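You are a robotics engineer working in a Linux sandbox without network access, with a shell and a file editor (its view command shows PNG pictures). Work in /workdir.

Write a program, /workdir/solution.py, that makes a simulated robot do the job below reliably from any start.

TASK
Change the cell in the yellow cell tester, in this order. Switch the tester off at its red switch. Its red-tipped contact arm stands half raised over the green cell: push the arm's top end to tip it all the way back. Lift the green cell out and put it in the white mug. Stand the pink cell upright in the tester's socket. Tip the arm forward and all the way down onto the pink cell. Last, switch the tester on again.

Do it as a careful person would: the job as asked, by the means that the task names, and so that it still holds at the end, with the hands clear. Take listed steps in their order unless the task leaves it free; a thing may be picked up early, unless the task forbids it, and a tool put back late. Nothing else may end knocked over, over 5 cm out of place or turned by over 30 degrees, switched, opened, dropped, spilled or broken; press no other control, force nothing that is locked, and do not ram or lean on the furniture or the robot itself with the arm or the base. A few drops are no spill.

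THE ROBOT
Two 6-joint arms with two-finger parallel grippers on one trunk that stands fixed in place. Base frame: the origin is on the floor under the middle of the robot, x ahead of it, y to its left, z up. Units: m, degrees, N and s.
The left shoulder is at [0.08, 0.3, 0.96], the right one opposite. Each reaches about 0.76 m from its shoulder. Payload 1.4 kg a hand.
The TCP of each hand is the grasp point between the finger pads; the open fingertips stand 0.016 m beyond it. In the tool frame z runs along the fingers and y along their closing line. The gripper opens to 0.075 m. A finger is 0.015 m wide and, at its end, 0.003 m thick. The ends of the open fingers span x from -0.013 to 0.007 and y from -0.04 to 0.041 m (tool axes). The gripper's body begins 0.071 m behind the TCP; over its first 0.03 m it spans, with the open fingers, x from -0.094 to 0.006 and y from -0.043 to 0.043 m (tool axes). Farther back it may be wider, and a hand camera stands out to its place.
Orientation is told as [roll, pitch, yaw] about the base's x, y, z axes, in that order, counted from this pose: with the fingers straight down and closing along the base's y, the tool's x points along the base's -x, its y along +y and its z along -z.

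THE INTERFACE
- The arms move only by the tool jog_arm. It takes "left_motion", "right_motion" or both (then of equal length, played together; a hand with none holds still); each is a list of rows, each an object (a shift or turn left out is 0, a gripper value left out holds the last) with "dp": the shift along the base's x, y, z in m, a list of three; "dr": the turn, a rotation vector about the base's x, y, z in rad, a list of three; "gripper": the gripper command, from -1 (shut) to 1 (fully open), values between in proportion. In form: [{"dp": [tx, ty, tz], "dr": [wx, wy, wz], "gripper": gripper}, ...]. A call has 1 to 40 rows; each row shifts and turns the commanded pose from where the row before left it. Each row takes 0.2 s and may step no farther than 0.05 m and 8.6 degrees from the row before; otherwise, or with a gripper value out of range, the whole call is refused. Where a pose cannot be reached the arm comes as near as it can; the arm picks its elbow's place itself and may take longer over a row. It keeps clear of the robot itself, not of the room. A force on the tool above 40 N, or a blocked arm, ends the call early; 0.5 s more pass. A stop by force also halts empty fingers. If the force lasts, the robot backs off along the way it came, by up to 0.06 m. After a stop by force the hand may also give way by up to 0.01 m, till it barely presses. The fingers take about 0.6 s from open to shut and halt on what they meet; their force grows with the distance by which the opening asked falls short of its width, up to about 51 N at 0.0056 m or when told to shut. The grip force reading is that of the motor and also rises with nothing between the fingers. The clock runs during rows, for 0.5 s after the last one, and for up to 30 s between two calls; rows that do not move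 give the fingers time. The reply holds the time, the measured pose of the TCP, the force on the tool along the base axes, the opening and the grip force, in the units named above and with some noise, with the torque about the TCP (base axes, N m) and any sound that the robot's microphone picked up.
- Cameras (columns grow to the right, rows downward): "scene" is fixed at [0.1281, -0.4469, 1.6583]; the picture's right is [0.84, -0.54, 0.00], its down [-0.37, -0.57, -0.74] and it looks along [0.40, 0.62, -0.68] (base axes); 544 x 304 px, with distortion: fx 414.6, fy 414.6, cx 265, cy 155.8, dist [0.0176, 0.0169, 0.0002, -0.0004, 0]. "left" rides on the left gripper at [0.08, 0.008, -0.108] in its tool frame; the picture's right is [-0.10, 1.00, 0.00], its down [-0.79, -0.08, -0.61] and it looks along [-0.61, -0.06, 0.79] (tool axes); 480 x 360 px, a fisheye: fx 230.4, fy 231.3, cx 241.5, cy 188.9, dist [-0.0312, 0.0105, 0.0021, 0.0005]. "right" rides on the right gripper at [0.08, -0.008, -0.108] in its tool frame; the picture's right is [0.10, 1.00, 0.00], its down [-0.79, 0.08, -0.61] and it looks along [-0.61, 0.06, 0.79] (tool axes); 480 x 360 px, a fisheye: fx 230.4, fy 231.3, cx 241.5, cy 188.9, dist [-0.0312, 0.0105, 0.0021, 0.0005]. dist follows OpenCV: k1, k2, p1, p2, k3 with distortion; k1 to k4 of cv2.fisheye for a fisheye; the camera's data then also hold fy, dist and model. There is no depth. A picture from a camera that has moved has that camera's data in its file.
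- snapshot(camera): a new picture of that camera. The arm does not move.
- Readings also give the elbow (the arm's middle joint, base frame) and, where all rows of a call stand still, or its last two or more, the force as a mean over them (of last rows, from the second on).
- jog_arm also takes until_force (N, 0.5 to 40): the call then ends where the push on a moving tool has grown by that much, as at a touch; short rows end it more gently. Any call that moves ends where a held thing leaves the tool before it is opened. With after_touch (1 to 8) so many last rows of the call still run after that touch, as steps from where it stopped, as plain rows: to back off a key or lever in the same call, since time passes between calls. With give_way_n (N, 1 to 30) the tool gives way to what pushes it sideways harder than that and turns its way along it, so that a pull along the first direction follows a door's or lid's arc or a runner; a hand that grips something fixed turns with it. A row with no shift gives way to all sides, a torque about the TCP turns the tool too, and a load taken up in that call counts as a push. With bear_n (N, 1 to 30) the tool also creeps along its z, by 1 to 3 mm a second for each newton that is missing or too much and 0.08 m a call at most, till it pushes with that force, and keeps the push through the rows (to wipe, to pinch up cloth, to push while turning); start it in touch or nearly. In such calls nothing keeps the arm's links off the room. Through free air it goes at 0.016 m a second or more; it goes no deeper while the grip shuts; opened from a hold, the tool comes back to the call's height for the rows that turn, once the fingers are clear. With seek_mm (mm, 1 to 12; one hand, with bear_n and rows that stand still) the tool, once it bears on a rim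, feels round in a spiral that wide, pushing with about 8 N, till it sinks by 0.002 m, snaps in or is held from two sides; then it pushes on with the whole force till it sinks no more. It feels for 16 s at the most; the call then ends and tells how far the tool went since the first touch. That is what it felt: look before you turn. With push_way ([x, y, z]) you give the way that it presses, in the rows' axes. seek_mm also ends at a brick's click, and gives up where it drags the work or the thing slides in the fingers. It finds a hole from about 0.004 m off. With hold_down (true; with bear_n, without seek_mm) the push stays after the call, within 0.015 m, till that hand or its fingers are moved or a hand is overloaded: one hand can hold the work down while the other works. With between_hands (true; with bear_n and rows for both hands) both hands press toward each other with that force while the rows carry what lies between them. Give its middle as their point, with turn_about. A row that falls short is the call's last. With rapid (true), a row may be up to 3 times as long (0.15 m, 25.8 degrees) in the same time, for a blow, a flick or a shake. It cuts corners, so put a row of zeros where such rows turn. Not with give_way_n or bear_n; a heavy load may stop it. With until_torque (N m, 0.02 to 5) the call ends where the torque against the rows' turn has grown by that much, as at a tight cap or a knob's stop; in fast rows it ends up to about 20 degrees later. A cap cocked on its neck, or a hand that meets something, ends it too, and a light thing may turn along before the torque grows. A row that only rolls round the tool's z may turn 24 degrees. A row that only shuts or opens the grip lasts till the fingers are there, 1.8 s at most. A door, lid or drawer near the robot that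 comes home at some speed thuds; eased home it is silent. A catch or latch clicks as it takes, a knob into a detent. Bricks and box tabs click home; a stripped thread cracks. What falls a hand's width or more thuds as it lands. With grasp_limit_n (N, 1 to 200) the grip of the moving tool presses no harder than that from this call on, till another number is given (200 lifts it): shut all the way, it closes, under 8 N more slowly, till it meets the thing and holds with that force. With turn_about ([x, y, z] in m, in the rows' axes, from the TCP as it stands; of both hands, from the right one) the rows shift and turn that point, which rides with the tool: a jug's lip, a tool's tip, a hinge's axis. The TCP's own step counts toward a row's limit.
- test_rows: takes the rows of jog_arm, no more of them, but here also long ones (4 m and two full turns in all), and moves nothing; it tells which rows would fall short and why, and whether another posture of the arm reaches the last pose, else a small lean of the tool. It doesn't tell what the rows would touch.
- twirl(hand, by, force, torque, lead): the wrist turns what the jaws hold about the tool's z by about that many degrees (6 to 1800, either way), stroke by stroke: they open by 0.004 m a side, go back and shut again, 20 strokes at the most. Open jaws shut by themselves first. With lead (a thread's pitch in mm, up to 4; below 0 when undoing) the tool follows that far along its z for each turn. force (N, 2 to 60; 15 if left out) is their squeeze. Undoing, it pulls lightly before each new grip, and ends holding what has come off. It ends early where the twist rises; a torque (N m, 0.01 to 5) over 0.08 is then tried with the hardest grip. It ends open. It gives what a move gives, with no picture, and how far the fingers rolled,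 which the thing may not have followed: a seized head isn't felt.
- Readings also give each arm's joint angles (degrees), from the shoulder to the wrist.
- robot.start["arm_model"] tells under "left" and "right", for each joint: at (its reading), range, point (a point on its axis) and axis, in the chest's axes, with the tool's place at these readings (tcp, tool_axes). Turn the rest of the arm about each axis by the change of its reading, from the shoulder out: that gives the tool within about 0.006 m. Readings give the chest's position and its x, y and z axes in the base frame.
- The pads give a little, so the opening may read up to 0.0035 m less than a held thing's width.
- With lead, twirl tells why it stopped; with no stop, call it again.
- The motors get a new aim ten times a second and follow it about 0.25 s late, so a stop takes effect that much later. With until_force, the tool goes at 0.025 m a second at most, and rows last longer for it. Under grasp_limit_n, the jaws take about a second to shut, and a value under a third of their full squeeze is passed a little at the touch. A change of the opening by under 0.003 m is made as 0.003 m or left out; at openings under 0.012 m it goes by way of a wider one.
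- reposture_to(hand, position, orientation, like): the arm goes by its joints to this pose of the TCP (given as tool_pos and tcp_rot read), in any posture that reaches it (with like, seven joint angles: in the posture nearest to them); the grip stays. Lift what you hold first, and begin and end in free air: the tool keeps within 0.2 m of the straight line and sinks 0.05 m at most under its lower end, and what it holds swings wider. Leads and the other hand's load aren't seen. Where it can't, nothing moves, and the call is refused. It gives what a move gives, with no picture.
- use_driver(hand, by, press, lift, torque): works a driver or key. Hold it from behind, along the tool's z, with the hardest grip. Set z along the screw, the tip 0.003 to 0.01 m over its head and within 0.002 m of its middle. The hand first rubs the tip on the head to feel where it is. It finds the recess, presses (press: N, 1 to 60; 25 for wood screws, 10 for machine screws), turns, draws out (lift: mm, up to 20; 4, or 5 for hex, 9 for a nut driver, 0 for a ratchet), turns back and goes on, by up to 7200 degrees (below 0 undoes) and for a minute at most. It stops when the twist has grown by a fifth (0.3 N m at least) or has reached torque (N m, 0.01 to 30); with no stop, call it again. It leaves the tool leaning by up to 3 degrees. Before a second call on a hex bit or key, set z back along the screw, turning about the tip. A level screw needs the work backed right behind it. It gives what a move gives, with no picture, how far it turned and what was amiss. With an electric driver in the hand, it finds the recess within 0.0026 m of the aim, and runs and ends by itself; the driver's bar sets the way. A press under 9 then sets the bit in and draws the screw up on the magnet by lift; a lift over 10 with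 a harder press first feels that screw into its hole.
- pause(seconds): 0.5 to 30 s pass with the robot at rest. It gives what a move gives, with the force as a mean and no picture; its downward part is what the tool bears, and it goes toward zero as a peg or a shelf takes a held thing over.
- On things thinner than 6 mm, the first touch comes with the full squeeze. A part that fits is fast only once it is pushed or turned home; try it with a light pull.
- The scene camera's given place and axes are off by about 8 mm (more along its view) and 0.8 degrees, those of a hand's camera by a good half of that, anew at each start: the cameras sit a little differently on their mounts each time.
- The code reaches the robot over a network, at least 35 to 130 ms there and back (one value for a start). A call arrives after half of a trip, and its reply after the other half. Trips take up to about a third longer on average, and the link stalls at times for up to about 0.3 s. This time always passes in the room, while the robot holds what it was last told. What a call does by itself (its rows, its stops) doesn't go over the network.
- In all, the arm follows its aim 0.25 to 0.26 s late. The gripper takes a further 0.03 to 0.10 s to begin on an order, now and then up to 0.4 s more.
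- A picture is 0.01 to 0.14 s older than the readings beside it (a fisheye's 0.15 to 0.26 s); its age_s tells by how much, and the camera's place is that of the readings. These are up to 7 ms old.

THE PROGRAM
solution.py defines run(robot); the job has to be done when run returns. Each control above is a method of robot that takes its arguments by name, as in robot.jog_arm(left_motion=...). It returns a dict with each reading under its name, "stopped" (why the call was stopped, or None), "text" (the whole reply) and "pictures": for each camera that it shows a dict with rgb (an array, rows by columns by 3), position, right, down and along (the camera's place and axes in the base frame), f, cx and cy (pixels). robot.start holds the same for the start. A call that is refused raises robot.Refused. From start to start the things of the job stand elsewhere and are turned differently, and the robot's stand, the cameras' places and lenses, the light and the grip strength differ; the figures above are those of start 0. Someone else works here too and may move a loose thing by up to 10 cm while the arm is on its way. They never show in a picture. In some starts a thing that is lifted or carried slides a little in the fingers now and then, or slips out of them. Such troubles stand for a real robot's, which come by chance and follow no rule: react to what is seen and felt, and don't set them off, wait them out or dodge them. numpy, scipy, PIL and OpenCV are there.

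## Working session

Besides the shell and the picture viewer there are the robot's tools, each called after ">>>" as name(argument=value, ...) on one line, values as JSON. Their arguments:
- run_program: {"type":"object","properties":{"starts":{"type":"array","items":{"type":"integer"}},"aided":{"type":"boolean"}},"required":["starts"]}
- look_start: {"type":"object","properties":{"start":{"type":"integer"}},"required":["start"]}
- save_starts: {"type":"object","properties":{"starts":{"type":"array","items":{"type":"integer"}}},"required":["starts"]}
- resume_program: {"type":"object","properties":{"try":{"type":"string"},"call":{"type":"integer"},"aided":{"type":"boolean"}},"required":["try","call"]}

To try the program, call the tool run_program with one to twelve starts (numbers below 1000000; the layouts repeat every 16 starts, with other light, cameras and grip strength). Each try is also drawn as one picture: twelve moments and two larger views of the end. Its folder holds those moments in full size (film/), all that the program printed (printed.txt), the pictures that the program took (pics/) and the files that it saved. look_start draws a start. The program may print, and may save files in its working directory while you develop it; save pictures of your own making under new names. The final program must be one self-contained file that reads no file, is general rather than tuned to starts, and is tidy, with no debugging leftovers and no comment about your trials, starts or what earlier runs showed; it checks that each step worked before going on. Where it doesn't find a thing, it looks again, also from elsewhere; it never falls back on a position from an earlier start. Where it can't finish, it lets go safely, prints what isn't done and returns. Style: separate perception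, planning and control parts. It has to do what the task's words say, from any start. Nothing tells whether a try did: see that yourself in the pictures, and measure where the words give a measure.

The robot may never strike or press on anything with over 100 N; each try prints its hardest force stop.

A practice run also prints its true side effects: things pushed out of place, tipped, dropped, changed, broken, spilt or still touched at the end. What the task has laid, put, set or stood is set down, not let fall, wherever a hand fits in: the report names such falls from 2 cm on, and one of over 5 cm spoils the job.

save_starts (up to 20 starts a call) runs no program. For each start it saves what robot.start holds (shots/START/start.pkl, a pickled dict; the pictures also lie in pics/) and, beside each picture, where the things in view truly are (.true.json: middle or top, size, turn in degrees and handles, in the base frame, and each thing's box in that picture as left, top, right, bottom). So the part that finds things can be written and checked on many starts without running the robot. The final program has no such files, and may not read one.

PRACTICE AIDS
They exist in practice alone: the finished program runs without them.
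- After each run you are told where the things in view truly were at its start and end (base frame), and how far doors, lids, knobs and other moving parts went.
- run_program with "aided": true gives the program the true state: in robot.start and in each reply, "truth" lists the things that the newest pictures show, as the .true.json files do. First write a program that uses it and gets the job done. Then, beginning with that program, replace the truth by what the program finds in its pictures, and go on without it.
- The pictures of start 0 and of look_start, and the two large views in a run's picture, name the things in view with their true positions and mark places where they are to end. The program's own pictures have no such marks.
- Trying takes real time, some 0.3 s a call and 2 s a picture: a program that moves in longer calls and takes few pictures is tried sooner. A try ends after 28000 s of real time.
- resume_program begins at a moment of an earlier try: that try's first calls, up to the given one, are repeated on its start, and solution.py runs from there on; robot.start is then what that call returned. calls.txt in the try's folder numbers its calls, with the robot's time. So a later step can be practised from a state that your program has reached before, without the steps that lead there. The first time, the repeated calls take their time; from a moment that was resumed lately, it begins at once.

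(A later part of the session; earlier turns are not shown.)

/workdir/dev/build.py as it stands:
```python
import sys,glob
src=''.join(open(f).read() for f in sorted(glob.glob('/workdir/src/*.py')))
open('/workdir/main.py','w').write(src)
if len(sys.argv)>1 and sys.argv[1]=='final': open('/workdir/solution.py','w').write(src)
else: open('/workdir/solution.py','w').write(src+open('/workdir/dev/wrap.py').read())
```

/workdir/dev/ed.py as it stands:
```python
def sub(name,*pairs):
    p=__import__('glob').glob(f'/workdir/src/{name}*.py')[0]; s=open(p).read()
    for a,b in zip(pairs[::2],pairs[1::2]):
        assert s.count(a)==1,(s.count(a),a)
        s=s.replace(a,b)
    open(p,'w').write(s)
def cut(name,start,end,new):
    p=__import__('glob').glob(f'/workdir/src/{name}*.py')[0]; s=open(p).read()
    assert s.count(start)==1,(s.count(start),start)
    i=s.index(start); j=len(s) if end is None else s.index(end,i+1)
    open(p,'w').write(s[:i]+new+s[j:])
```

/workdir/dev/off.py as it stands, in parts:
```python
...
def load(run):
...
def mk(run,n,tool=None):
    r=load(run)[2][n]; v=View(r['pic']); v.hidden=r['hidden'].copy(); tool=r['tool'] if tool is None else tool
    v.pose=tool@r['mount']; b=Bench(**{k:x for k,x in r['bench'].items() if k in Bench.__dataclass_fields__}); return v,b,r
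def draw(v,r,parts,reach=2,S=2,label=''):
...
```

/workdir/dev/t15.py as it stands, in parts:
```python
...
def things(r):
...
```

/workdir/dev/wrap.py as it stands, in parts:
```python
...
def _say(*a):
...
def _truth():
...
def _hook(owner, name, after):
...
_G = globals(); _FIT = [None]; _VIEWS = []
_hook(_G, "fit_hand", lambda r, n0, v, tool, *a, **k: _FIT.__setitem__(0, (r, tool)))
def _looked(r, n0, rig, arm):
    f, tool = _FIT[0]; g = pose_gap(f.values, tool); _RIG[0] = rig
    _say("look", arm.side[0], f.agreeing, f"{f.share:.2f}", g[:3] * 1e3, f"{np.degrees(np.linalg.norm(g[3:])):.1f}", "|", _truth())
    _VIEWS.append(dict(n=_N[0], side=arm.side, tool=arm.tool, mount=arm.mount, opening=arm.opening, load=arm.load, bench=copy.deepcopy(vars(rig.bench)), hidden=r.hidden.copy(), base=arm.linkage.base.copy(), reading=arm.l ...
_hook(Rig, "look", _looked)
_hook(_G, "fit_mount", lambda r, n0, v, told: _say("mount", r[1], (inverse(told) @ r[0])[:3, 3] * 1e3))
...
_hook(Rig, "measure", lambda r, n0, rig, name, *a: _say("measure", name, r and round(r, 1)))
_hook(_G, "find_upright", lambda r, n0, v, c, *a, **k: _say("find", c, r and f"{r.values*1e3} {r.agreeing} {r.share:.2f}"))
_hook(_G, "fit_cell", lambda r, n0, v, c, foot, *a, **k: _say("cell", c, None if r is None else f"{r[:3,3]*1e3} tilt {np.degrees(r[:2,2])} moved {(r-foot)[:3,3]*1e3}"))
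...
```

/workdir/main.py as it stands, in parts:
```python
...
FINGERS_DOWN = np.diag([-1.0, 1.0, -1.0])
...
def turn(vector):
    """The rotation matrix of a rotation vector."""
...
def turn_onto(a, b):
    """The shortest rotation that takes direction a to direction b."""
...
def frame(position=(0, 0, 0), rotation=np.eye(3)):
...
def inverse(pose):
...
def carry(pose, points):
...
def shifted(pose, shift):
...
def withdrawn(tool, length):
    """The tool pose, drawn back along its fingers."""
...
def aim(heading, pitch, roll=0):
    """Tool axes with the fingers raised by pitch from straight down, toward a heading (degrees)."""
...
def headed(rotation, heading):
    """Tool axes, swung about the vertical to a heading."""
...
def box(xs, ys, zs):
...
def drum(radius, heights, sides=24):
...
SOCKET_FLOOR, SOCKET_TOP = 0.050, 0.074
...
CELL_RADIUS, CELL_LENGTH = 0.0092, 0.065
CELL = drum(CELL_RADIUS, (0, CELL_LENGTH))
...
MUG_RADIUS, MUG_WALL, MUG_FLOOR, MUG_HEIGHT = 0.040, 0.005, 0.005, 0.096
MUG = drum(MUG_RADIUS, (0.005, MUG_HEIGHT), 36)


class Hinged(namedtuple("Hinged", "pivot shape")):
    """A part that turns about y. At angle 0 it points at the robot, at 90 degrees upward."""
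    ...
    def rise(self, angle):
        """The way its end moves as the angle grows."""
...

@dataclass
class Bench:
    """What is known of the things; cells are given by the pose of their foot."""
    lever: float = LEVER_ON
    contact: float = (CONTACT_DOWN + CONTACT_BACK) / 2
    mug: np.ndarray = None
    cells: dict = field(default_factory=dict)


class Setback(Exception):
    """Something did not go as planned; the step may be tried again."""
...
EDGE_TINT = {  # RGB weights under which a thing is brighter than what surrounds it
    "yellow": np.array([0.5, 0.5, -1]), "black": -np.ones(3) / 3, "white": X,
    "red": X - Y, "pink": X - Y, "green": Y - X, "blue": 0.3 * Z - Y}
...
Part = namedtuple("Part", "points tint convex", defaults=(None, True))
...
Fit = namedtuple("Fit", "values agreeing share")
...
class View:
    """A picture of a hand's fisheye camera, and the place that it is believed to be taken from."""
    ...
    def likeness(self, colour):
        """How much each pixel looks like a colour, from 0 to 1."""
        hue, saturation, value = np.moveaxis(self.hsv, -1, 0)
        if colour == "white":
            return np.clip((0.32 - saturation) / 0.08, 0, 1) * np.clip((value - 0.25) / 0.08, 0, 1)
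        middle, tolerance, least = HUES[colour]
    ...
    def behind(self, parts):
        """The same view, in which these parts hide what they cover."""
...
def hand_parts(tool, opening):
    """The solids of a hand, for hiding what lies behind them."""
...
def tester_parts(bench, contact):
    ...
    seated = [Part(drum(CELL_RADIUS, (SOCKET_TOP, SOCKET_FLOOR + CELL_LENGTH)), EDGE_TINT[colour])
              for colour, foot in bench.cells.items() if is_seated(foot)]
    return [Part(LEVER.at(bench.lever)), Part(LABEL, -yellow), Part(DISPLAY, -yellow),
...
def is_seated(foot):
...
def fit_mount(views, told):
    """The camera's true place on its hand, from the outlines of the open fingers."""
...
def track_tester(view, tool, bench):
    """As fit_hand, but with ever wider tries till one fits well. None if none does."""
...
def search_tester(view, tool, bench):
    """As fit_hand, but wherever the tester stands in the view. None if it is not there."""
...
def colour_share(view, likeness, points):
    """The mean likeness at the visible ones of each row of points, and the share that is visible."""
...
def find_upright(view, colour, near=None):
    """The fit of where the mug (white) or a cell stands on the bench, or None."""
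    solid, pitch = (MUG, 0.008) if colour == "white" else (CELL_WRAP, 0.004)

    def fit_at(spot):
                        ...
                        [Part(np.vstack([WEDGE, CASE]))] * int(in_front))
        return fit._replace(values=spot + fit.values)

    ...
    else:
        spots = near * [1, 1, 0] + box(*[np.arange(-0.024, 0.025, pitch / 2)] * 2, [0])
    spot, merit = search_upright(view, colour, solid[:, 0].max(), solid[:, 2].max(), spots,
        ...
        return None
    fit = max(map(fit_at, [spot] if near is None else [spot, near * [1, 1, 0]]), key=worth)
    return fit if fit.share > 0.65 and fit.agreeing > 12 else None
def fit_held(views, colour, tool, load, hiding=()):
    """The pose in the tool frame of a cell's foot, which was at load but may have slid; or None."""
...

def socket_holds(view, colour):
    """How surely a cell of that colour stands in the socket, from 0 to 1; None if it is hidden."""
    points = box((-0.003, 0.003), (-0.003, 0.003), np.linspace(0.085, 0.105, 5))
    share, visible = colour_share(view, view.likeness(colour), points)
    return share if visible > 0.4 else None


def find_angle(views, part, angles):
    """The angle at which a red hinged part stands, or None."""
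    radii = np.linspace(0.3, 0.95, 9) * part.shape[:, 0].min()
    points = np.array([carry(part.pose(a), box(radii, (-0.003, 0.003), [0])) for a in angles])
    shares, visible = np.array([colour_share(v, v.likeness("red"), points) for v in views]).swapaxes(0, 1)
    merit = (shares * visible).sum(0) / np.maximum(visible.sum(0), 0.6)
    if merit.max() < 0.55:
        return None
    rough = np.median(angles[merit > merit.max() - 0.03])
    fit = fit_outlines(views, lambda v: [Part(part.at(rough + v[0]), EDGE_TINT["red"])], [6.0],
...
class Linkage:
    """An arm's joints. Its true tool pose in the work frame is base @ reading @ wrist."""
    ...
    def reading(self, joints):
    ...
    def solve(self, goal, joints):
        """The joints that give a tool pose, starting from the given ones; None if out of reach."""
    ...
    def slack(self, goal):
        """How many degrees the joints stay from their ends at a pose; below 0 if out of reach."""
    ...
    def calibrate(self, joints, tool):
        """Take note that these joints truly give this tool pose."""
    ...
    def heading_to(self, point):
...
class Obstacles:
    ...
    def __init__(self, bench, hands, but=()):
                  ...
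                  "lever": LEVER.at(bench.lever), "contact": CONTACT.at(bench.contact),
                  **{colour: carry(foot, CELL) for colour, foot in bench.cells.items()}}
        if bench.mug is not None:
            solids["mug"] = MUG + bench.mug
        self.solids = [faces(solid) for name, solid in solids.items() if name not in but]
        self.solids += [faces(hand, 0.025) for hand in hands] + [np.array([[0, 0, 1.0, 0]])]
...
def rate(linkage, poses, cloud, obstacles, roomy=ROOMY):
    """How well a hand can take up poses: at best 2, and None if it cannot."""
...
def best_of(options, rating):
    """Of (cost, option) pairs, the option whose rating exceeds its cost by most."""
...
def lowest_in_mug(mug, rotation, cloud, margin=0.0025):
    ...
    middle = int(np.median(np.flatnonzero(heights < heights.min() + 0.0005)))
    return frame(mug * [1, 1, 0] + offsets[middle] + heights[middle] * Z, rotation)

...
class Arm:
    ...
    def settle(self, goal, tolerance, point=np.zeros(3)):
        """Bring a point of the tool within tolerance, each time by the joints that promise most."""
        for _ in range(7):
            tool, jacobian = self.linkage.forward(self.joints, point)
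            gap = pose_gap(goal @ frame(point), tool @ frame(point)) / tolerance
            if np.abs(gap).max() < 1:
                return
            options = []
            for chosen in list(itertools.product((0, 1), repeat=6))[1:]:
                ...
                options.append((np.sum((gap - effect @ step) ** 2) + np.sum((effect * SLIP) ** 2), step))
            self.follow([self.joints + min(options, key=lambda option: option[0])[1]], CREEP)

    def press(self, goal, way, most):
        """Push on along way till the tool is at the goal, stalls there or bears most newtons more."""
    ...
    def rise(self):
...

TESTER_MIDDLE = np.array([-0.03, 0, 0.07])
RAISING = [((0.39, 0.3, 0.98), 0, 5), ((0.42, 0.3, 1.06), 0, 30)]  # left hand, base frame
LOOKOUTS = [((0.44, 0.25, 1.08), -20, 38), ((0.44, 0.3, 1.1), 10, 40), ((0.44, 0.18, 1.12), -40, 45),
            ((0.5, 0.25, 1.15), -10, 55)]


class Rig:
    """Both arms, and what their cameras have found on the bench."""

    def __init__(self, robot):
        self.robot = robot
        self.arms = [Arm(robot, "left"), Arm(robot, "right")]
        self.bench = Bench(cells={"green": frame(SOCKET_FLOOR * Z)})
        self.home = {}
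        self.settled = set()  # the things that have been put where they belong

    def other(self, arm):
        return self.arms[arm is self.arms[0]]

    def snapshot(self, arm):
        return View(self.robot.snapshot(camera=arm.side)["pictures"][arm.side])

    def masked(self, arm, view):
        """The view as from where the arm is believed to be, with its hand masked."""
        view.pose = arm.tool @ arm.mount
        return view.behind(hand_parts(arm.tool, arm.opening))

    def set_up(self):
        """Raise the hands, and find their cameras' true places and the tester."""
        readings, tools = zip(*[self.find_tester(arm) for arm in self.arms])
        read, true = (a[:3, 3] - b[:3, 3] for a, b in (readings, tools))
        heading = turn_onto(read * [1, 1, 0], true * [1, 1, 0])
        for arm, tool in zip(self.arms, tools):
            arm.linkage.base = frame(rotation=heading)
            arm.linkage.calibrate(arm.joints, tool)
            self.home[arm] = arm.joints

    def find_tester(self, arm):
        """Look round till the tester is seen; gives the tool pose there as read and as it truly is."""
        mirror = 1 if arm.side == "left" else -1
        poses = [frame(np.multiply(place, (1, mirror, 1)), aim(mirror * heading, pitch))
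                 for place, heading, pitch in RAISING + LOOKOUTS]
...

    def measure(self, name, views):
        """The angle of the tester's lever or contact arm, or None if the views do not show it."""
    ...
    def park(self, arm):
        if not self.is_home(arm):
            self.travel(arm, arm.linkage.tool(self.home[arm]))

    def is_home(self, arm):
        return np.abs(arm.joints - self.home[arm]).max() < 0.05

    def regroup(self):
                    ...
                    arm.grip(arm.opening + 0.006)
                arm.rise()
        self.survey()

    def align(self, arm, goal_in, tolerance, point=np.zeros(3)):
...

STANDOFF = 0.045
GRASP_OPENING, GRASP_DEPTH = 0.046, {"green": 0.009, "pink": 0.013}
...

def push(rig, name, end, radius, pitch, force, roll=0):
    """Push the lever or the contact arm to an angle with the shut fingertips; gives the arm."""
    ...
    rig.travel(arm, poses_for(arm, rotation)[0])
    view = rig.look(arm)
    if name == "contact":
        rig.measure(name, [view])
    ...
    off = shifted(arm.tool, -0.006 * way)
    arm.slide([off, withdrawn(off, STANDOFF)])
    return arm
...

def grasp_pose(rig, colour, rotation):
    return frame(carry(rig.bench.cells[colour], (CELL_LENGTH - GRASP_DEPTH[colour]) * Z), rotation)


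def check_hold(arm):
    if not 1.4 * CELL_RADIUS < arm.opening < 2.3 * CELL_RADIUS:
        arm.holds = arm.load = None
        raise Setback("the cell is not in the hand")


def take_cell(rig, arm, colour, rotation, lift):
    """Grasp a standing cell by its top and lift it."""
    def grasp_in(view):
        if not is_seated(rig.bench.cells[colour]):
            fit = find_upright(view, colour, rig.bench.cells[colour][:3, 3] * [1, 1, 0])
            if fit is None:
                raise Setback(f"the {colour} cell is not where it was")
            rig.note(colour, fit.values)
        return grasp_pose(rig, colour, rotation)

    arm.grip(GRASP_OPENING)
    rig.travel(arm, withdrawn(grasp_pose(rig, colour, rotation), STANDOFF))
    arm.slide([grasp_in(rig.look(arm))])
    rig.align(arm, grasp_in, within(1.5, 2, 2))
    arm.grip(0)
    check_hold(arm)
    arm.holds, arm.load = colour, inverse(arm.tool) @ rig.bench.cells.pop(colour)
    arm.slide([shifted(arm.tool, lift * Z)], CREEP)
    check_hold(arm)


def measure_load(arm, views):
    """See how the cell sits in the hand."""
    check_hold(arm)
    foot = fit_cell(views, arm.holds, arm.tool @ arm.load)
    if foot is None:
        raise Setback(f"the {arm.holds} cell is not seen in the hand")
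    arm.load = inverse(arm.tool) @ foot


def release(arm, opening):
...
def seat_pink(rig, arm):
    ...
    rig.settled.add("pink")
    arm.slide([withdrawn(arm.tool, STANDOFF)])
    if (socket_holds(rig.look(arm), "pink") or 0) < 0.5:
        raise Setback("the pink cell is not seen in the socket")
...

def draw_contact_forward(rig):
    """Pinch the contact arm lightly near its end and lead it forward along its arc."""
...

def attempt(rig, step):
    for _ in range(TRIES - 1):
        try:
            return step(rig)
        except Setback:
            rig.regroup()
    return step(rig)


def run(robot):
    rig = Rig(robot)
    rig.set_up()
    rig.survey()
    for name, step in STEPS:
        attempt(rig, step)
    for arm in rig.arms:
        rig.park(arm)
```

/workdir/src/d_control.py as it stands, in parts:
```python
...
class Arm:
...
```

```bash
cd /workdir && python3 - <<'EOF'
import pickle
st,L,V=pickle.load(open('/workdir/runs/007_start7/log.pkl','rb'))
for n,name,k,r in L:
    if 45<=n<=52:
        m=[t for t in r.get('truth',[]) if t['name']=='blank mug']
        print(n,name,r.get('time'),m and (m[0]['centre'],m[0].get('yaw')), len(k.get('right_motion',[])))
n,name,k,r=L[48]
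import numpy as np
p=np.array(L[46][3]['right_tool_pos'])
for row in k['right_motion']:
    p=p+row['dp']; print(np.round(p*1e3),np.round(np.degrees(row.get('dr',[0,0,0])),1))
print(r['text'][:900])
EOF
python3 dev/pv.py 2 1.0 007_7 48 50
```

```text
45 snapshot None ([0.615, -0.128, 0.907], 0.0) 0
46 jog_arm 84.1 ([0.615, -0.128, 0.907], 0.0) 2
47 jog_arm 88.9 ([0.615, -0.128, 0.907], 0.0) 21
48 snapshot None ([0.615, -0.128, 0.907], 0.0) 0
49 jog_arm 95.0 ([0.611, -0.123, 0.907], -9.0) 25
50 snapshot None ([0.611, -0.123, 0.907], -9.0) 0
51 jog_arm 100.2 ([0.611, -0.123, 0.907], -9.0) 22
52 snapshot None ([0.611, -0.123, 0.907], -9.0) 0
[642.  12. 982.] [-0.3  0.5 -0. ]
[642.  13. 984.] [-0. -0.  0.]
[643.  13. 988.] [-0. -0.  0.]
[643.  13. 993.] [-0. -0.  0.]
[644.  13. 998.] [-0. -0.  0.]
[ 643.   13. 1005.] [-0. -0.  0.]
[ 643.   13. 1012.] [-0. -0.  0.]
[ 642.   12. 1019.] [-0. -0.  0.]
[6.410e+02 1.000e+00 1.025e+03] [-0.4  0.9  0.8]
[ 642.   -8. 1028.] [0.1 0.3 0.7]
[ 642.  -19. 1030.] [-0.3  0.9  0.8]
[ 640.  -30. 1030.] [-0.2  0.9  0.8]
[ 638.  -42. 1031.] [-0.2  0.9  0.8]
[ 635.  -53. 1031.] [-0.1  0.8  0.8]
[ 632.  -64. 1031.] [-0.1  0.8  0.7]
[ 628.  -74. 1031.] [-0.   0.8  0.7]
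[ 623.  -84. 1031.] [-0.   0.7  0.7]
[ 619.  -93. 1030.] [0.  0.6 0.6]
[ 614. -100. 1029.] [0.  0.6 0.5]
[ 610. -107. 1029.] [0.  0.5 0.5]
[ 607. -112. 1028.] [0.1 0.4 0.4]
[ 604. -116. 1027.] [0.  0.3 0.3]
[ 602. -119. 1027.] [0.  0.2 0.2]
[ 601. -120. 1027.] [0.  0.1 0.1]
[ 601. -120. 1027.] [0. 0. 0.]
time: 95.0
left_tool_pos: [0.4392, 0.2508, 1.082]
left_tcp_rot: [0.5, -39.0, -20.7]
left_wrist_force: [2.4, -0.5, 1.4]
left_wrist_torque: [0.02, -0.02, 0.02]
left_opening: 0.0
left_grip_force: 12.7
left_joint angles: [4.7, 1.5, 0.0, 85.3, 55.2, 80.5, -12.5]
left_elbow: [0.0871, 0.298, 1.2242]
right_tool_pos: [0.6019, -0.1177, 1.024]
right_tcp_rot: [-10.6, -51.2, 28.2]
right_wrist_force: [4.4, 2.2, 1.0]
right_wrist_torque: [0.01, 0.06, -0.08]
right_opening: 0.0173
right_grip_force: 22.4
right_joint angles: [20.2, 31.7, 0.0, 67.0, 29.4, 94.3, -5.0]
right_elbow: [0.209, -0.2451, 1.1849]
right joints allow a turn about the tool's z of: [120.0, -110.0]
chest position: [-0.0001, -0.0, 0.9601]
chest axes: [[1.0, 0.0, 0.0], [0.0, 1.0, 0.0], [0.0, 0.0, 1.0]]
```

View /workdir/my/m.png

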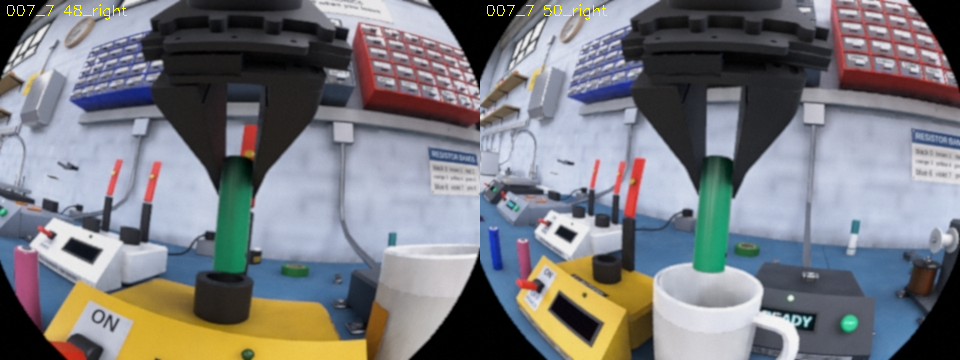

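```bash
cd /workdir && cat > dev/t16.py <<'EOF'
exec(open('/workdir/dev/off.py').read())
run,side,a,b=sys.argv[1],sys.argv[2],int(sys.argv[3]),int(sys.argv[4])
st,L,V=load(run); K=Linkage(st,side)
def meas(r):
    R=Rotation.from_euler('xyz',r[side+'_tcp_rot'],degrees=True).as_matrix()@FINGERS_DOWN
    q=np.radians(r[side+'_joint angles'])[K.used]; f=K.solve(frame(r[side+'_tool_pos'],R),q); return q if f is None else f
q=meas(st); cmd=K.tool(q); qa=q
np.set_printoptions(precision=2,suppress=True,linewidth=170,floatmode='fixed')
for n,name,k,r in L:
    if name!='jog_arm' or side+'_motion' not in k: continue
    for row in k[side+'_motion']:
        cmd=frame(cmd[:3,3]+row.get('dp',0),turn(row.get('dr',[0,0,0]))@cmd[:3,:3])
    q1=meas(r); qa1=K.solve(cmd,q1)
    if a<=n<=b: print(n,'aim',np.degrees(qa1-qa),'moved',np.degrees(q1-q),'lag',np.degrees(qa1-q1))
    q,qa=q1,qa1
EOF
python3 dev/t16.py 007_7 right 33 62 | sed 's/  */ /g'
```

```text
33 aim [-0.00 0.00 -0.00 0.00 -0.00 -0.00] moved [ 0.08 -0.16 -0.38 -0.17 -0.10 -0.44] lag [ 0.07 -0.35 -0.08 -0.32 -0.20 -0.08]
34 aim [ 31.39 40.02 -13.57 -46.15 34.58 22.22] moved [ 31.18 39.00 -13.35 -45.27 34.03 21.66] lag [ 0.27 0.67 -0.31 -1.20 0.34 0.47]
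36 aim [ -2.62 12.11 -17.44 4.71 -0.92 -4.57] moved [ -2.04 11.97 -17.04 3.37 -0.39 -3.74] lag [-0.31 0.81 -0.71 0.14 -0.20 -0.36]
38 aim [ 0.29 -0.74 1.61 -2.79 1.89 -0.46] moved [ 0.19 -0.21 0.91 -2.29 1.22 -0.62] lag [-0.22 0.28 -0.01 -0.36 0.47 -0.21]
39 aim [ 0.12 -0.14 -0.20 0.21 0.68 0.30] moved [-0.14 -0.03 0.02 -0.07 0.37 -0.02] lag [ 0.04 0.17 -0.23 -0.09 0.78 0.11]
40 aim [-0.09 -0.01 0.00 -0.04 -0.56 0.69] moved [ 0.01 0.08 -0.20 0.09 0.08 0.57] lag [-0.06 0.07 -0.03 -0.21 0.14 0.23]
41 aim [ 0.01 0.05 -0.12 0.75 0.05 -0.22] moved [ 0.04 -0.05 0.06 0.40 0.13 -0.05] lag [-0.09 0.17 -0.21 0.14 0.06 0.06]
42 aim [ 0.02 -0.03 0.03 -0.93 -0.55 -0.72] moved [ 0.01 0.07 -0.07 -0.66 -0.15 -0.49] lag [-0.07 0.08 -0.10 -0.13 -0.35 -0.17]
43 aim [ 0.00 0.04 -0.04 0.88 0.46 0.24] moved [-0.12 -0.04 0.02 0.43 -0.04 0.00] lag [ 0.06 0.16 -0.17 0.32 0.16 0.07]
44 aim [-0.08 -0.03 0.01 -0.33 -0.92 0.00] moved [ 0.04 -0.04 -0.00 0.10 -0.57 0.02] lag [-0.06 0.17 -0.16 -0.11 -0.19 0.06]
46 aim [ 0.00 0.00 -0.00 0.00 0.00 -0.00] moved [ 0.03 0.09 -0.14 0.07 0.13 0.02] lag [-0.09 0.08 -0.02 -0.18 -0.32 0.04]
47 aim [ 0.06 1.40 -11.95 11.20 0.49 0.03] moved [ -0.09 1.35 -10.47 10.54 -0.06 0.02] lag [ 0.06 0.13 -1.50 0.49 0.23 0.04]
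49 aim [-14.13 -23.68 25.02 5.47 -21.44 -10.30] moved [-13.90 -22.52 23.37 6.67 -20.94 -10.00] lag [-0.18 -1.04 0.15 -0.71 -0.27 -0.26]
51 aim [ 0.21 7.61 -27.89 21.49 0.45 0.30] moved [ 0.03 6.64 -28.12 21.57 0.14 0.01] lag [-0.01 -0.07 0.37 -0.80 0.04 0.04]
53 aim [-15.53 -36.97 45.16 6.37 -14.14 -7.22] moved [-15.27 -36.45 45.15 5.70 -13.66 -7.05] lag [-0.26 -0.59 0.38 -0.14 -0.45 -0.13]
56 aim [ 16.42 29.93 -17.60 -27.69 12.40 8.96] moved [ 15.93 28.87 -17.28 -25.94 11.58 8.30] lag [ 0.24 0.47 0.06 -1.88 0.38 0.52]
58 aim [ -1.62 8.59 -10.02 2.38 -0.95 -1.92] moved [-1.13 8.74 -9.91 1.38 -0.33 -0.86] lag [-0.25 0.32 -0.05 -0.88 -0.24 -0.54]
60 aim [-0.31 11.70 -9.39 7.23 -0.14 -0.39] moved [ -0.26 11.83 -10.00 7.18 -0.12 -0.50] lag [-0.30 0.19 0.56 -0.83 -0.27 -0.43]
61 aim [ 0.04 -1.40 4.71 -4.53 0.56 0.19] moved [-0.03 -0.57 4.11 -3.76 0.23 0.07] lag [-0.24 -0.65 1.16 -1.61 0.06 -0.30]
62 aim [-0.03 0.07 0.48 -0.14 -0.16 -0.09] moved [-0.03 -0.23 1.11 -0.89 -0.05 -0.17] lag [-0.24 -0.35 0.53 -0.86 -0.05 -0.22]
```

```bash
cd /workdir && cat > /tmp/e2.py <<'EOF'
import sys; sys.path.insert(0,'/workdir/dev')
from ed import *
sub('a_','''MUG = drum(MUG_RADIUS, (0.005, MUG_HEIGHT), 36)
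''','''MUG = drum(MUG_RADIUS, (0.005, MUG_HEIGHT), 36)
SOLIDS = {"mug": MUG, "green": CELL, "pink": CELL, "blue": CELL}  # cells are named by their colour
SEATED = frame(SOCKET_FLOOR * Z)
''',
'''    """What is known of the things; cells are given by the pose of their foot."""
''','''    """The angles of the tester's moving parts, and the poses of the feet of the loose things."""
''',
'''    mug: np.ndarray = None
    cells: dict = field(default_factory=dict)
''','''    things: dict = field(default_factory=dict)
''')
sub('b_','"white": X,','"mug": X,',
'if colour == "white":\n            return','if colour == "mug":\n            return',
'for colour, foot in bench.cells.items() if is_seated(foot)','for colour, foot in bench.things.items() if is_seated(foot)',
'''    """The fit of where the mug (white) or a cell stands on the bench, or None."""
    solid, pitch = (MUG, 0.008) if colour == "white" else''','''    """The fit of the pose in which the mug or a cell stands on the bench, or None."""
    solid, pitch = (MUG, 0.008) if colour == "mug" else''',
'''        return fit._replace(values=spot + fit.values)''','''        return fit._replace(values=frame(spot + fit.values))''',
'''        spots = near * [1, 1, 0] + box(''','''        near = near[:3, 3] * [1, 1, 0]
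        spots = near + box(''',
'[spot, near * [1, 1, 0]]','[spot, near]')
sub('c_','''                  **{colour: carry(foot, CELL) for colour, foot in bench.cells.items()}}
        if bench.mug is not None:
            solids["mug"] = MUG + bench.mug
''','''                  **{name: carry(foot, SOLIDS[name]) for name, foot in bench.things.items()}}
''',
'return frame(mug * [1, 1, 0] + offsets','return frame(mug[:3, 3] * [1, 1, 0] + offsets')
sub('d_','''        """Bring a point of the tool within tolerance, each time by the joints that promise most."""
        for _ in range(7):''','''        """Bring a point of the tool within tolerance, each time by the joints that promise most."""
        lead = self.lead.copy()  # what small steps teach does not hold for long ones
        for _ in range(7):''',
'''            if np.abs(gap).max() < 1:
                return
''','''            if np.abs(gap).max() < 1:
                break
''',
'''option[0])[1]], CREEP)
''','''option[0])[1]], CREEP)
        self.lead = lead
''')

cut('e_','TESTER_MIDDLE','    def measure(','''RAISING = [((0.39, 0.3, 0.98), 0, 5), ((0.42, 0.3, 1.06), 0, 30)]  # left hand, base frame
LOOKOUTS = [((0.44, 0.25, 1.08), -20, 38), ((0.44, 0.3, 1.1), 10, 30), ((0.46, 0.16, 1.12), -5, 25),
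            ((0.5, 0.3, 1.14), -45, 40)]


class Rig:
    """Both arms, and what their cameras have found on the bench."""

    def __init__(self, robot):
        self.robot = robot
        self.arms = [Arm(robot, "left"), Arm(robot, "right")]
        self.bench = Bench(things={"green": SEATED})
        self.lookouts = {}  # for each arm the joints of some high places; the first is its home
        self.stowed = set()  # the things that lie in the mug

    def other(self, arm):
        return self.arms[arm is self.arms[0]]

    def holder(self, colour):
        return next((arm for arm in self.arms if arm.holds == colour), None)

    def held(self):
        return [Part(carry(arm.tool @ arm.load, CELL)) for arm in self.arms if arm.holds]

    def snapshot(self, arm):
        return View(self.robot.snapshot(camera=arm.side)["pictures"][arm.side])

    def view(self, arm):
        """A new view as from where the arm is believed to be, with the hands masked."""
        view = self.snapshot(arm)
        view.pose = arm.tool @ arm.mount
        return view.behind([part for a in self.arms for part in hand_parts(a.tool, a.opening)])

    def look(self, arm, at_tester=False):
        """Take a view. Where it shows the tester, the arm's calibration is corrected by it."""
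        view = self.view(arm)
        fit = track_tester(view.behind(self.held()), arm.tool, self.bench)
        if fit:
            arm.linkage.calibrate(arm.joints, fit.values)
            view.pose = arm.tool @ arm.mount
        elif at_tester:
            raise Setback("the tester is not seen where it was")
        return view

    def from_lookouts(self, arm, search):
        """Try a search from one lookout after another till it finds something, and go home again."""
        found = search()
        for joints in self.lookouts[arm][1:]:
            if not found:
                arm.follow([joints], FAST)
                found = search()
        if not self.is_home(arm):
            arm.follow(self.lookouts[arm][:1], FAST)
        return found

    def set_up(self):
        """Raise the hands, and find where their cameras truly sit."""
        for arm, mirror in zip(self.arms, (1, -1)):
            views = [View(self.robot.start["pictures"][arm.side])]
            told = inverse(arm.tool) @ views[0].pose

            def mounted():
                views.append(self.snapshot(arm))
                arm.mount, sure = fit_mount(views, told)
                return sure

            path = [arm.joints_for(frame(np.multiply(place, (1, mirror, 1)), aim(mirror * heading, pitch)))
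                    for place, heading, pitch in RAISING + LOOKOUTS]
            self.lookouts[arm] = path[len(RAISING):]
            arm.follow(path[:len(RAISING) + 1], FAST)
            if not self.from_lookouts(arm, mounted):
                raise Setback(f"the {arm.side} camera does not see its fingers")

    def find_tester(self, arm):
        """Look round for the tester; gives the joints, the true tool pose and the view that shows it."""
        def search():
            view = self.view(arm)
            fit = search_tester(view.behind(self.held()), arm.tool, self.bench)
            return fit and (arm.joints, fit.values, view)

        found = self.from_lookouts(arm, search)
        if not found:
            raise Setback(f"the {arm.side} camera does not find the tester")
        return found

    def survey(self):
        """From the hands' homes, find the tester and then the things that stand round it."""
        joints, tools, views = zip(*[self.find_tester(arm) for arm in self.arms])
        readings = [arm.linkage.reading(j) for arm, j in zip(self.arms, joints)]
        read, true = ((a - b)[:3, 3] * [1, 1, 0] for a, b in (readings, tools))
        for arm, j, tool, view in zip(self.arms, joints, tools, views):
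            arm.linkage.base = frame(rotation=turn_onto(read, true))
            arm.linkage.calibrate(j, tool)
            view.pose = tool @ arm.mount
        self.measure("contact", views)
        missing = {name for name in SOLIDS if name not in self.stowed and not self.holder(name)}

        def all_found(views):
            for name in sorted(missing):
                foot = find_thing([view.behind(self.held()) for view in views], name)
                if foot is not None:
                    self.bench.things[name] = foot
                    missing.remove(name)
            return missing <= {"blue"}

        for arm in self.arms[::-1] if "mug" in missing else self.arms:
            if not all_found(views):
                self.from_lookouts(arm, lambda: all_found([self.look(arm)]))

    def place_of(self, name):
        if name not in self.bench.things:
            raise Setback(f"the {called(name)} is not found")
        return self.bench.things[name]

    def refind(self, name, view):
        """See from close by that a thing is still at its place, and note that more exactly."""
        foot = self.bench.things.pop(name)
        if not is_seated(foot):
            fit = find_upright(view.behind(self.held()), name, foot)
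            foot = fit and fit.values
        elif socket_holds(view, name) is False:
            foot = None
        if foot is None:
            raise Setback(f"the {called(name)} is not where it was")
        self.bench.things[name] = foot

''')
sub('e_','''            self.travel(arm, arm.linkage.tool(self.home[arm]))''','''            self.travel(arm, arm.linkage.tool(self.lookouts[arm][0]))''',
'''np.abs(arm.joints - self.home[arm]).max() < 0.05''','''np.abs(arm.joints - self.lookouts[arm][0]).max() < 0.06''',
'''                arm.rise()
''','''                arm.rise()
                self.park(arm)
''')
sub('a_','''@dataclass
class Bench''','''def called(name):
    return name if name == "mug" else f"{name} cell"


@dataclass
class Bench''')
cut('b_','def socket_holds(','def find_angle(','''def socket_holds(view, colour):
    """Whether a cell of that colour stands in the socket; None if the place is hidden."""
    points = box((-0.003, 0.003), (-0.003, 0.003), np.linspace(0.08, 0.105, 6))
    share, visible = colour_share(view, view.likeness(colour), points)
    return bool(share > 0.4) if visible > 0.3 else None


def find_thing(views, name):
    """The pose of a loose thing's foot, wherever the views show it; or None."""
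    if name in ("green", "pink") and any(socket_holds(view, name) for view in views):
        return SEATED
    fits = [fit for fit in (find_upright(view, name) for view in views) if fit]
    return max(fits, key=worth).values if fits else None


''')

cut('f_','STANDOFF = ','def push(','''STANDOFF, RETREAT = 0.07, 0.045
GRASP_OPENING, GRASP_DEPTH = 0.046, {"green": 0.009, "pink": 0.013}
TRIES = 5


''')
sub('f_','''    view = rig.look(arm)
    if name == "contact":''','''    view = rig.look(arm, at_tester=True)
    if name == "contact":''',
'withdrawn(off, STANDOFF)','withdrawn(off, RETREAT)')
cut('f_','def grasp_pose(','def draw_contact_forward(','''def grasp_pose(rig, colour, rotation):
    return frame(carry(rig.place_of(colour), (CELL_LENGTH - GRASP_DEPTH[colour]) * Z), rotation)


def check_hold(arm):
    if not 1.4 * CELL_RADIUS < arm.opening < 2.3 * CELL_RADIUS:
        arm.holds = arm.load = None
        raise Setback("the cell is not in the hand")


def take_cell(rig, arm, colour, rotation, lift):
    """Grasp a standing cell by its top and lift it."""
    def grasp_in(view):
        rig.refind(colour, view)
        return grasp_pose(rig, colour, rotation)

    arm.grip(GRASP_OPENING)
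    rig.travel(arm, withdrawn(grasp_pose(rig, colour, rotation), STANDOFF))
    arm.slide([grasp_in(rig.look(arm, at_tester=is_seated(rig.place_of(colour))))])
    rig.align(arm, grasp_in, within(1.5, 2, 2))
    arm.grip(0)
    check_hold(arm)
    arm.holds, arm.load = colour, inverse(arm.tool) @ rig.bench.things.pop(colour)
    lifted = shifted(arm.tool, lift * Z)
    arm.slide([lifted], CREEP)
    arm.settle(lifted, within(8, 5, 5))
    check_hold(arm)


def measure_load(arm, views):
    """See how the cell sits in the hand."""
    check_hold(arm)
    load = fit_held(views, arm.holds, arm.tool, arm.load)
    if load is None:
        raise Setback(f"the {arm.holds} cell is not seen in the hand")
    arm.load = load


def release(arm, opening):
    arm.grip(opening)
    arm.holds = arm.load = None


def lift_green(rig):
    def poses_for(_, rotation):
        grasp = grasp_pose(rig, "green", rotation)
        return [withdrawn(grasp, STANDOFF), grasp, shifted(grasp, 0.045 * Z)]

    arm = min(rig.arms, key=lambda a: abs(a.linkage.heading_to(rig.place_of("mug")[:3, 3])))
    _, rotation = rig.choose(rig.place_of("green")[:3, 3], 50, GRASP_OPENING, poses_for, ["green"],
                             arms=[arm])
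    take_cell(rig, arm, "green", rotation, 0.045)
    return arm


def put_in_mug(rig, arm):
    measure_load(arm, [rig.look(arm)])
    opening = 2 * CELL_RADIUS + 0.0035
    cloud, mug = arm.cloud(opening), rig.place_of("mug")

    def lowest(rotation):
        return lowest_in_mug(rig.place_of("mug"), rotation, arm.cloud(opening))

    def above(rotation, gap):
        rotation = rotation @ turn(-Y * np.radians(10))
        cell = carry(arm.load, CELL) @ rotation.T
        return frame((rig.place_of("mug")[:3, 3] - cell.mean(0)) * [1, 1, 0]
                     + Z * (MUG_HEIGHT + gap - cell[:, 2].min()), rotation)

    def above_in(view):
        measure_load(arm, [view])
        rig.refind("mug", view)
        return above(rotation, 0.012)

    obstacles = rig.obstacles(arm, but=["mug"])
    options = [(cost + 80 * carry(lowest_in_mug(mug, r, cloud) @ arm.load, CELL)[:, 2].min(), r)
               for cost, r in stances(arm.linkage.heading_to(mug[:3, 3]), 40, 20)]
    rotation = best_of(options, lambda r: rate(arm.linkage, [lowest(r), above(r, 0.025)], cloud,
                                               obstacles, 0.006))
    rig.travel(arm, shifted(above(rotation, 0.025), -0.03 * X))
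    arm.slide([above_in(rig.look(arm))])
    rig.align(arm, above_in, within(3, 6, 3))
    goal = lowest(rotation)
    arm.slide([shifted(goal, 0.015 * Z)])
    arm.settle(shifted(goal, 0.015 * Z), within(1.2, 5, 2))
    arm.slide([goal], CREEP, free=False)
    arm.press(goal, -Z, 2)
    check_hold(arm)
    release(arm, opening)
    rig.stowed.add("green")
    arm.slide([shifted(arm.tool, 0.02 * Z), shifted(frame(goal[:3, 3], rotation @ turn(-Y * 0.17)), 0.06 * Z)])


def move_green(rig):
    if "green" not in rig.stowed:
        put_in_mug(rig, rig.holder("green") or lift_green(rig))


def over_socket(load, rotation, height):
    """The tool pose, about as rotation, that holds a cell upright with its foot at a height."""
    rotation = turn_onto(rotation @ load[:3, 2], Z) @ rotation
    return frame(height * Z - rotation @ load[:3, 3], rotation)


def lift_pink(rig):
    def poses_for(arm, rotation):
        grasp = grasp_pose(rig, "pink", rotation)
        seated = frame(Z * (SOCKET_FLOOR + CELL_LENGTH - GRASP_DEPTH["pink"]),
                       headed(rotation, arm.linkage.heading_to(np.zeros(3))))
        return [withdrawn(grasp, STANDOFF), grasp, seated, shifted(seated, 0.05 * Z)]

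    spot = rig.place_of("pink")[:3, 3]
    arm, rotation = rig.choose(spot, 55, GRASP_OPENING, poses_for, ["pink", "collar"], swing=60)
    take_cell(rig, arm, "pink", rotation, 0.03)
    return arm


def seat_pink(rig, arm):
    other, rotation = rig.other(arm), headed(arm.tool[:3, :3], arm.linkage.heading_to(np.zeros(3)))

    def hover_in(view):
        measure_load(arm, [view, rig.look(other)])
        return over_socket(arm.load, rotation, SOCKET_TOP + 0.006)

    measure_load(arm, [rig.look(arm)])
    rig.travel(arm, over_socket(arm.load, rotation, SOCKET_TOP + 0.025))
    rig.watch(other, SOCKET_TOP * Z, 0.28, other.linkage.heading_to(np.zeros(3)) * 1.5)
    arm.slide([hover_in(rig.look(arm, at_tester=True))], CREEP)
    rig.align(arm, hover_in, within(0.8, 3, 2), arm.load[:3, 3])
    seated = over_socket(arm.load, rotation, SOCKET_FLOOR - 0.001)
    arm.slide([seated], CREEP, free=False)
    arm.press(seated, -Z, 3)
    rig.look(arm)
    check_hold(arm)
    if (arm.tool @ arm.load)[2, 3] > SOCKET_FLOOR + 0.008:
        raise Setback("the pink cell has not gone into the socket")
    release(arm, GRASP_OPENING)
    rig.bench.things["pink"] = SEATED
    arm.slide([withdrawn(arm.tool, RETREAT)])
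    if not socket_holds(rig.look(arm), "pink"):
        raise Setback("the pink cell is not seen in the socket")


def move_pink(rig):
    if rig.holder("pink") or not is_seated(rig.place_of("pink")):
        seat_pink(rig, rig.holder("pink") or lift_pink(rig))


''')
sub('f_','''    rig.look(arm)
    arm.slide(poses[:1])''','''    rig.look(arm, at_tester=True)
    arm.slide(poses[:1])''',
'''    arm.slide([withdrawn(arm.tool, STANDOFF)])
    check_contact''','''    arm.slide([withdrawn(arm.tool, RETREAT)])
    check_contact''')
cut('f_','def attempt(',None,'''def attempt(rig, step):
    """Do a step; after a setback, take the hands away, look afresh and try again."""
    for tried in range(TRIES):
        try:
            if tried:
                rig.regroup()
            return step(rig)
        except Setback:
            if tried == TRIES - 1:
                raise


def run(robot):
    rig, to_do = Rig(robot), list(STEPS)
    try:
        rig.set_up()
        rig.survey()
        while to_do:
            attempt(rig, to_do[0][1])
            to_do.pop(0)
        for arm in rig.arms:
            rig.park(arm)
    except (Setback, robot.Refused) as reason:
        print(f"Stopped, as {reason}. Not done: " + "; ".join(name for name, _ in to_do))
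''')

import re
p='/workdir/dev/wrap.py'; s=open(p).read()
s=s.replace('''_hook(_G, "fit_hand", lambda r, n0, v, tool, *a, **k: _FIT.__setitem__(0, (r, tool)))''','''_hook(_G, "track_tester", lambda r, n0, v, tool, *a, **k: _FIT.__setitem__(0, (r or Fit(tool, 0, 0), tool)))''')
s=s.replace("def _looked(r, n0, rig, arm):","def _looked(r, n0, rig, arm, **k):")
s=s.replace('''    _VIEWS.append(''','''    _keep(r, n0, rig, arm)
def _keep(r, n0, rig, arm):
    if _VIEWS and _VIEWS[-1]["n"] == _N[0]: _VIEWS.pop()
    _VIEWS.append(''')
s=s.replace('''_hook(Rig, "look", _looked)''','''_hook(Rig, "look", _looked); _hook(Rig, "view", _keep)
def _surveyed(r, n0, rig):
    _say("survey", {k: str(v[:3, 3] * 1e3) for k, v in rig.bench.things.items()}, "|", _truth())
_hook(Rig, "survey", _surveyed)''')
s=s.replace('''r and f"{r.values*1e3} {r.agreeing}''','''r and f"{r.values[:3,3]*1e3} {r.agreeing}''')
s=re.sub(r'_hook\(_G, "fit_cell".*\n','''_hook(_G, "fit_held", lambda r, n0, v, c, tool, load, *a, **k: _say("cell", c, None if r is None else f"{(tool@r)[:3,3]*1e3} tilt {np.degrees((tool@r)[:2,2])} moved {(tool@r-tool@load)[:3,3]*1e3}"))\n''',s)
s=s.replace("load=arm.load,","load=arm.load, holds=arm.holds,")
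open(p,'w').write(s)
p='/workdir/dev/off.py'; s=open(p).read()
s=s.replace("b=Bench(**{k:x for k,x in r['bench'].items() if k in Bench.__dataclass_fields__});","B=r['bench']; b=Bench(B['lever'],B['contact'],B.get('things',B.get('cells')));")
open(p,'w').write(s)
EOF
python3 /tmp/e2.py && python3 dev/build.py && python3 -m pyflakes main.py 2>/dev/null; python3 - <<'EOF'
exec(open('/workdir/dev/off.py').read())
st,L,V=load('007_1')
for side,m in(('left',1),('right',-1)):
    K=Linkage(st,side)
    print([round(K.slack(frame(np.multiply(p,(1,m,1)),aim(m*h,pi)))) for p,h,pi in RAISING+LOOKOUTS])
for run in('007_1','007_2','007_7','007_10'):
    vs=[mk(run,n)[0] for n in(5,6)]
    print(run,[socket_holds(v,c) for v in vs for c in('green','pink')],{c:(lambda f:None if f is None else f[:3,3]*1e3)(find_thing(vs,c)) for c in SOLIDS})
EOF
```

```text
[14, 26, 32, 15, -1, -1]
[14, 26, 32, 15, -1, -1]
007_1 [True, False, True, False] {'mug': array([ -14.6, -128.8,   -0.7]), 'green': array([ 0.,  0., 50.]), 'pink': array([-32.1, 132.7,   0.1]), 'blue': array([-78.5, 193. ,   0.1])}
007_2 [True, False, True, False] {'mug': array([ -15.2, -129.6,   -0.1]), 'green': array([ 0.,  0., 50.]), 'pink': array([-121.9,   84.8,   -0.1]), 'blue': array([-79.8, 190.1,  -0.1])}
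007_7 [True, False, True, False] {'mug': array([ -16. , -130.8,    1.7]), 'green': array([ 0.,  0., 50.]), 'pink': array([-51.9, 123.1,   0.1]), 'blue': array([-80.4, 190.1,   0. ])}
007_10 [True, False, True, False] {'mug': array([ -11.5, -128.2,   -0.1]), 'green': array([ 0.,  0., 50.]), 'pink': array([-105.5,  275.3,   -0. ]), 'blue': array([-79.5, 190. ,  -0.1])}
```

```bash
cd /workdir && python3 - <<'EOF'
exec(open('/workdir/dev/off.py').read())
st,L,V=load('007_1'); K=Linkage(st,'left')
print(np.degrees(K.low),np.degrees(K.high))
for y,h in((.3,15),(.3,-10),(.15,-5),(.15,-30),(.3,-45),(.4,-30)):
  for z in(1.05,1.1,1.15):
    print(y,h,z,*[f"x{x}:"+','.join(str(round(K.slack(frame((x,y,z),aim(h,p))))) for p in(10,20,30,40,50)) for x in(.36,.44,.52)])
EOF
```

```text
[-148.  -88.    2.  -88.    2. -118.] [173. 118. 175.  88. 178. 118.]
0.3 15 1.05 x0.36:5,16,27,38,50 x0.44:-1,13,27,41,56 x0.52:-1,-1,20,39,56
0.3 15 1.1 x0.36:-1,3,15,27,39 x0.44:-1,-1,14,29,44 x0.52:-1,-1,-1,25,44
0.3 15 1.15 x0.36:-1,-1,2,15,28 x0.44:-1,-1,-1,16,33 x0.52:-1,-1,-1,-1,30
0.3 -10 1.05 x0.36:5,16,27,39,51 x0.44:-1,13,28,42,57 x0.52:-1,-1,21,40,57
0.3 -10 1.1 x0.36:-1,4,16,28,40 x0.44:-1,-1,15,30,45 x0.52:-1,-1,-1,26,45
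0.3 -10 1.15 x0.36:-1,-1,3,16,30 x0.44:-1,-1,-1,17,34 x0.52:-1,-1,-1,-6,32
0.15 -5 1.05 x0.36:2,14,26,38,51 x0.44:-1,9,25,41,56 x0.52:-1,-1,15,37,55
0.15 -5 1.1 x0.36:-1,1,14,27,40 x0.44:-1,-1,11,28,44 x0.52:-1,-1,-1,20,43
0.15 -5 1.15 x0.36:-1,-1,-1,14,29 x0.44:-1,-1,-1,14,32 x0.52:-1,-1,-1,-1,23
0.15 -30 1.05 x0.36:3,16,29,42,55 x0.44:-1,10,27,42,58 x0.52:-1,-1,16,37,56
0.15 -30 1.1 x0.36:-1,3,17,30,44 x0.44:-1,-1,13,30,46 x0.52:-1,-1,-1,20,44
0.15 -30 1.15 x0.36:-1,-1,3,18,33 x0.44:-1,-1,-1,16,34 x0.52:-1,-1,-1,-1,23
0.3 -45 1.05 x0.36:2,10,17,24,32 x0.44:-1,6,16,27,38 x0.52:-1,-1,6,22,36
0.3 -45 1.1 x0.36:-1,-1,5,13,21 x0.44:-1,-1,2,14,26 x0.52:-1,-1,-1,4,23
0.3 -45 1.15 x0.36:-1,-1,-1,0,9 x0.44:-1,-1,-1,-1,12 x0.52:-1,-1,-1,-1,-6
0.4 -30 1.05 x0.36:1,8,16,23,30 x0.44:-1,4,16,27,38 x0.52:-1,-1,4,23,39
0.4 -30 1.1 x0.36:-1,-1,3,11,19 x0.44:-1,-1,1,14,26 x0.52:-1,-1,-1,1,25
0.4 -30 1.15 x0.36:-1,-1,-1,-1,7 x0.44:-1,-1,-1,-1,12 x0.52:-1,-1,-1,-1,-1
```

```bash
cd /workdir && python3 - <<'EOF'
import sys; sys.path.insert(0,'/workdir/dev')
from ed import *
cut('e_','LOOKOUTS = ','\n\nclass Rig','''LOOKOUTS = [((0.44, 0.25, 1.08), -20, 38), ((0.37, 0.3, 1.07), 10, 26), ((0.38, 0.14, 1.07), -10, 26),
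            ((0.52, 0.3, 1.12), -30, 48)]
''')
EOF
python3 dev/build.py; python3 - <<'EOF'
exec(open('/workdir/dev/off.py').read())
st,L,V=load('007_1')
K=Linkage(st,'left')
print([round(K.slack(frame(p,aim(h,pi)))) for p,h,pi in RAISING+LOOKOUTS])
EOF
cat dev/dry.py
```

```text
[14, 26, 32, 18, 17, 28]
import sys,pickle; sys.path.insert(0,'/workdir'); sys.path.insert(0,'/workdir/dev')
import base,solution
class R:
    start=pickle.load(open('/workdir/shots/1/start.pkl','rb'))
    def jog_arm(s,**k): return s.start
    def snapshot(s,**k): return s.start
base.Dev.rep=lambda s,h:None; base.Dev.save=lambda s:None
solution.run(R())
```

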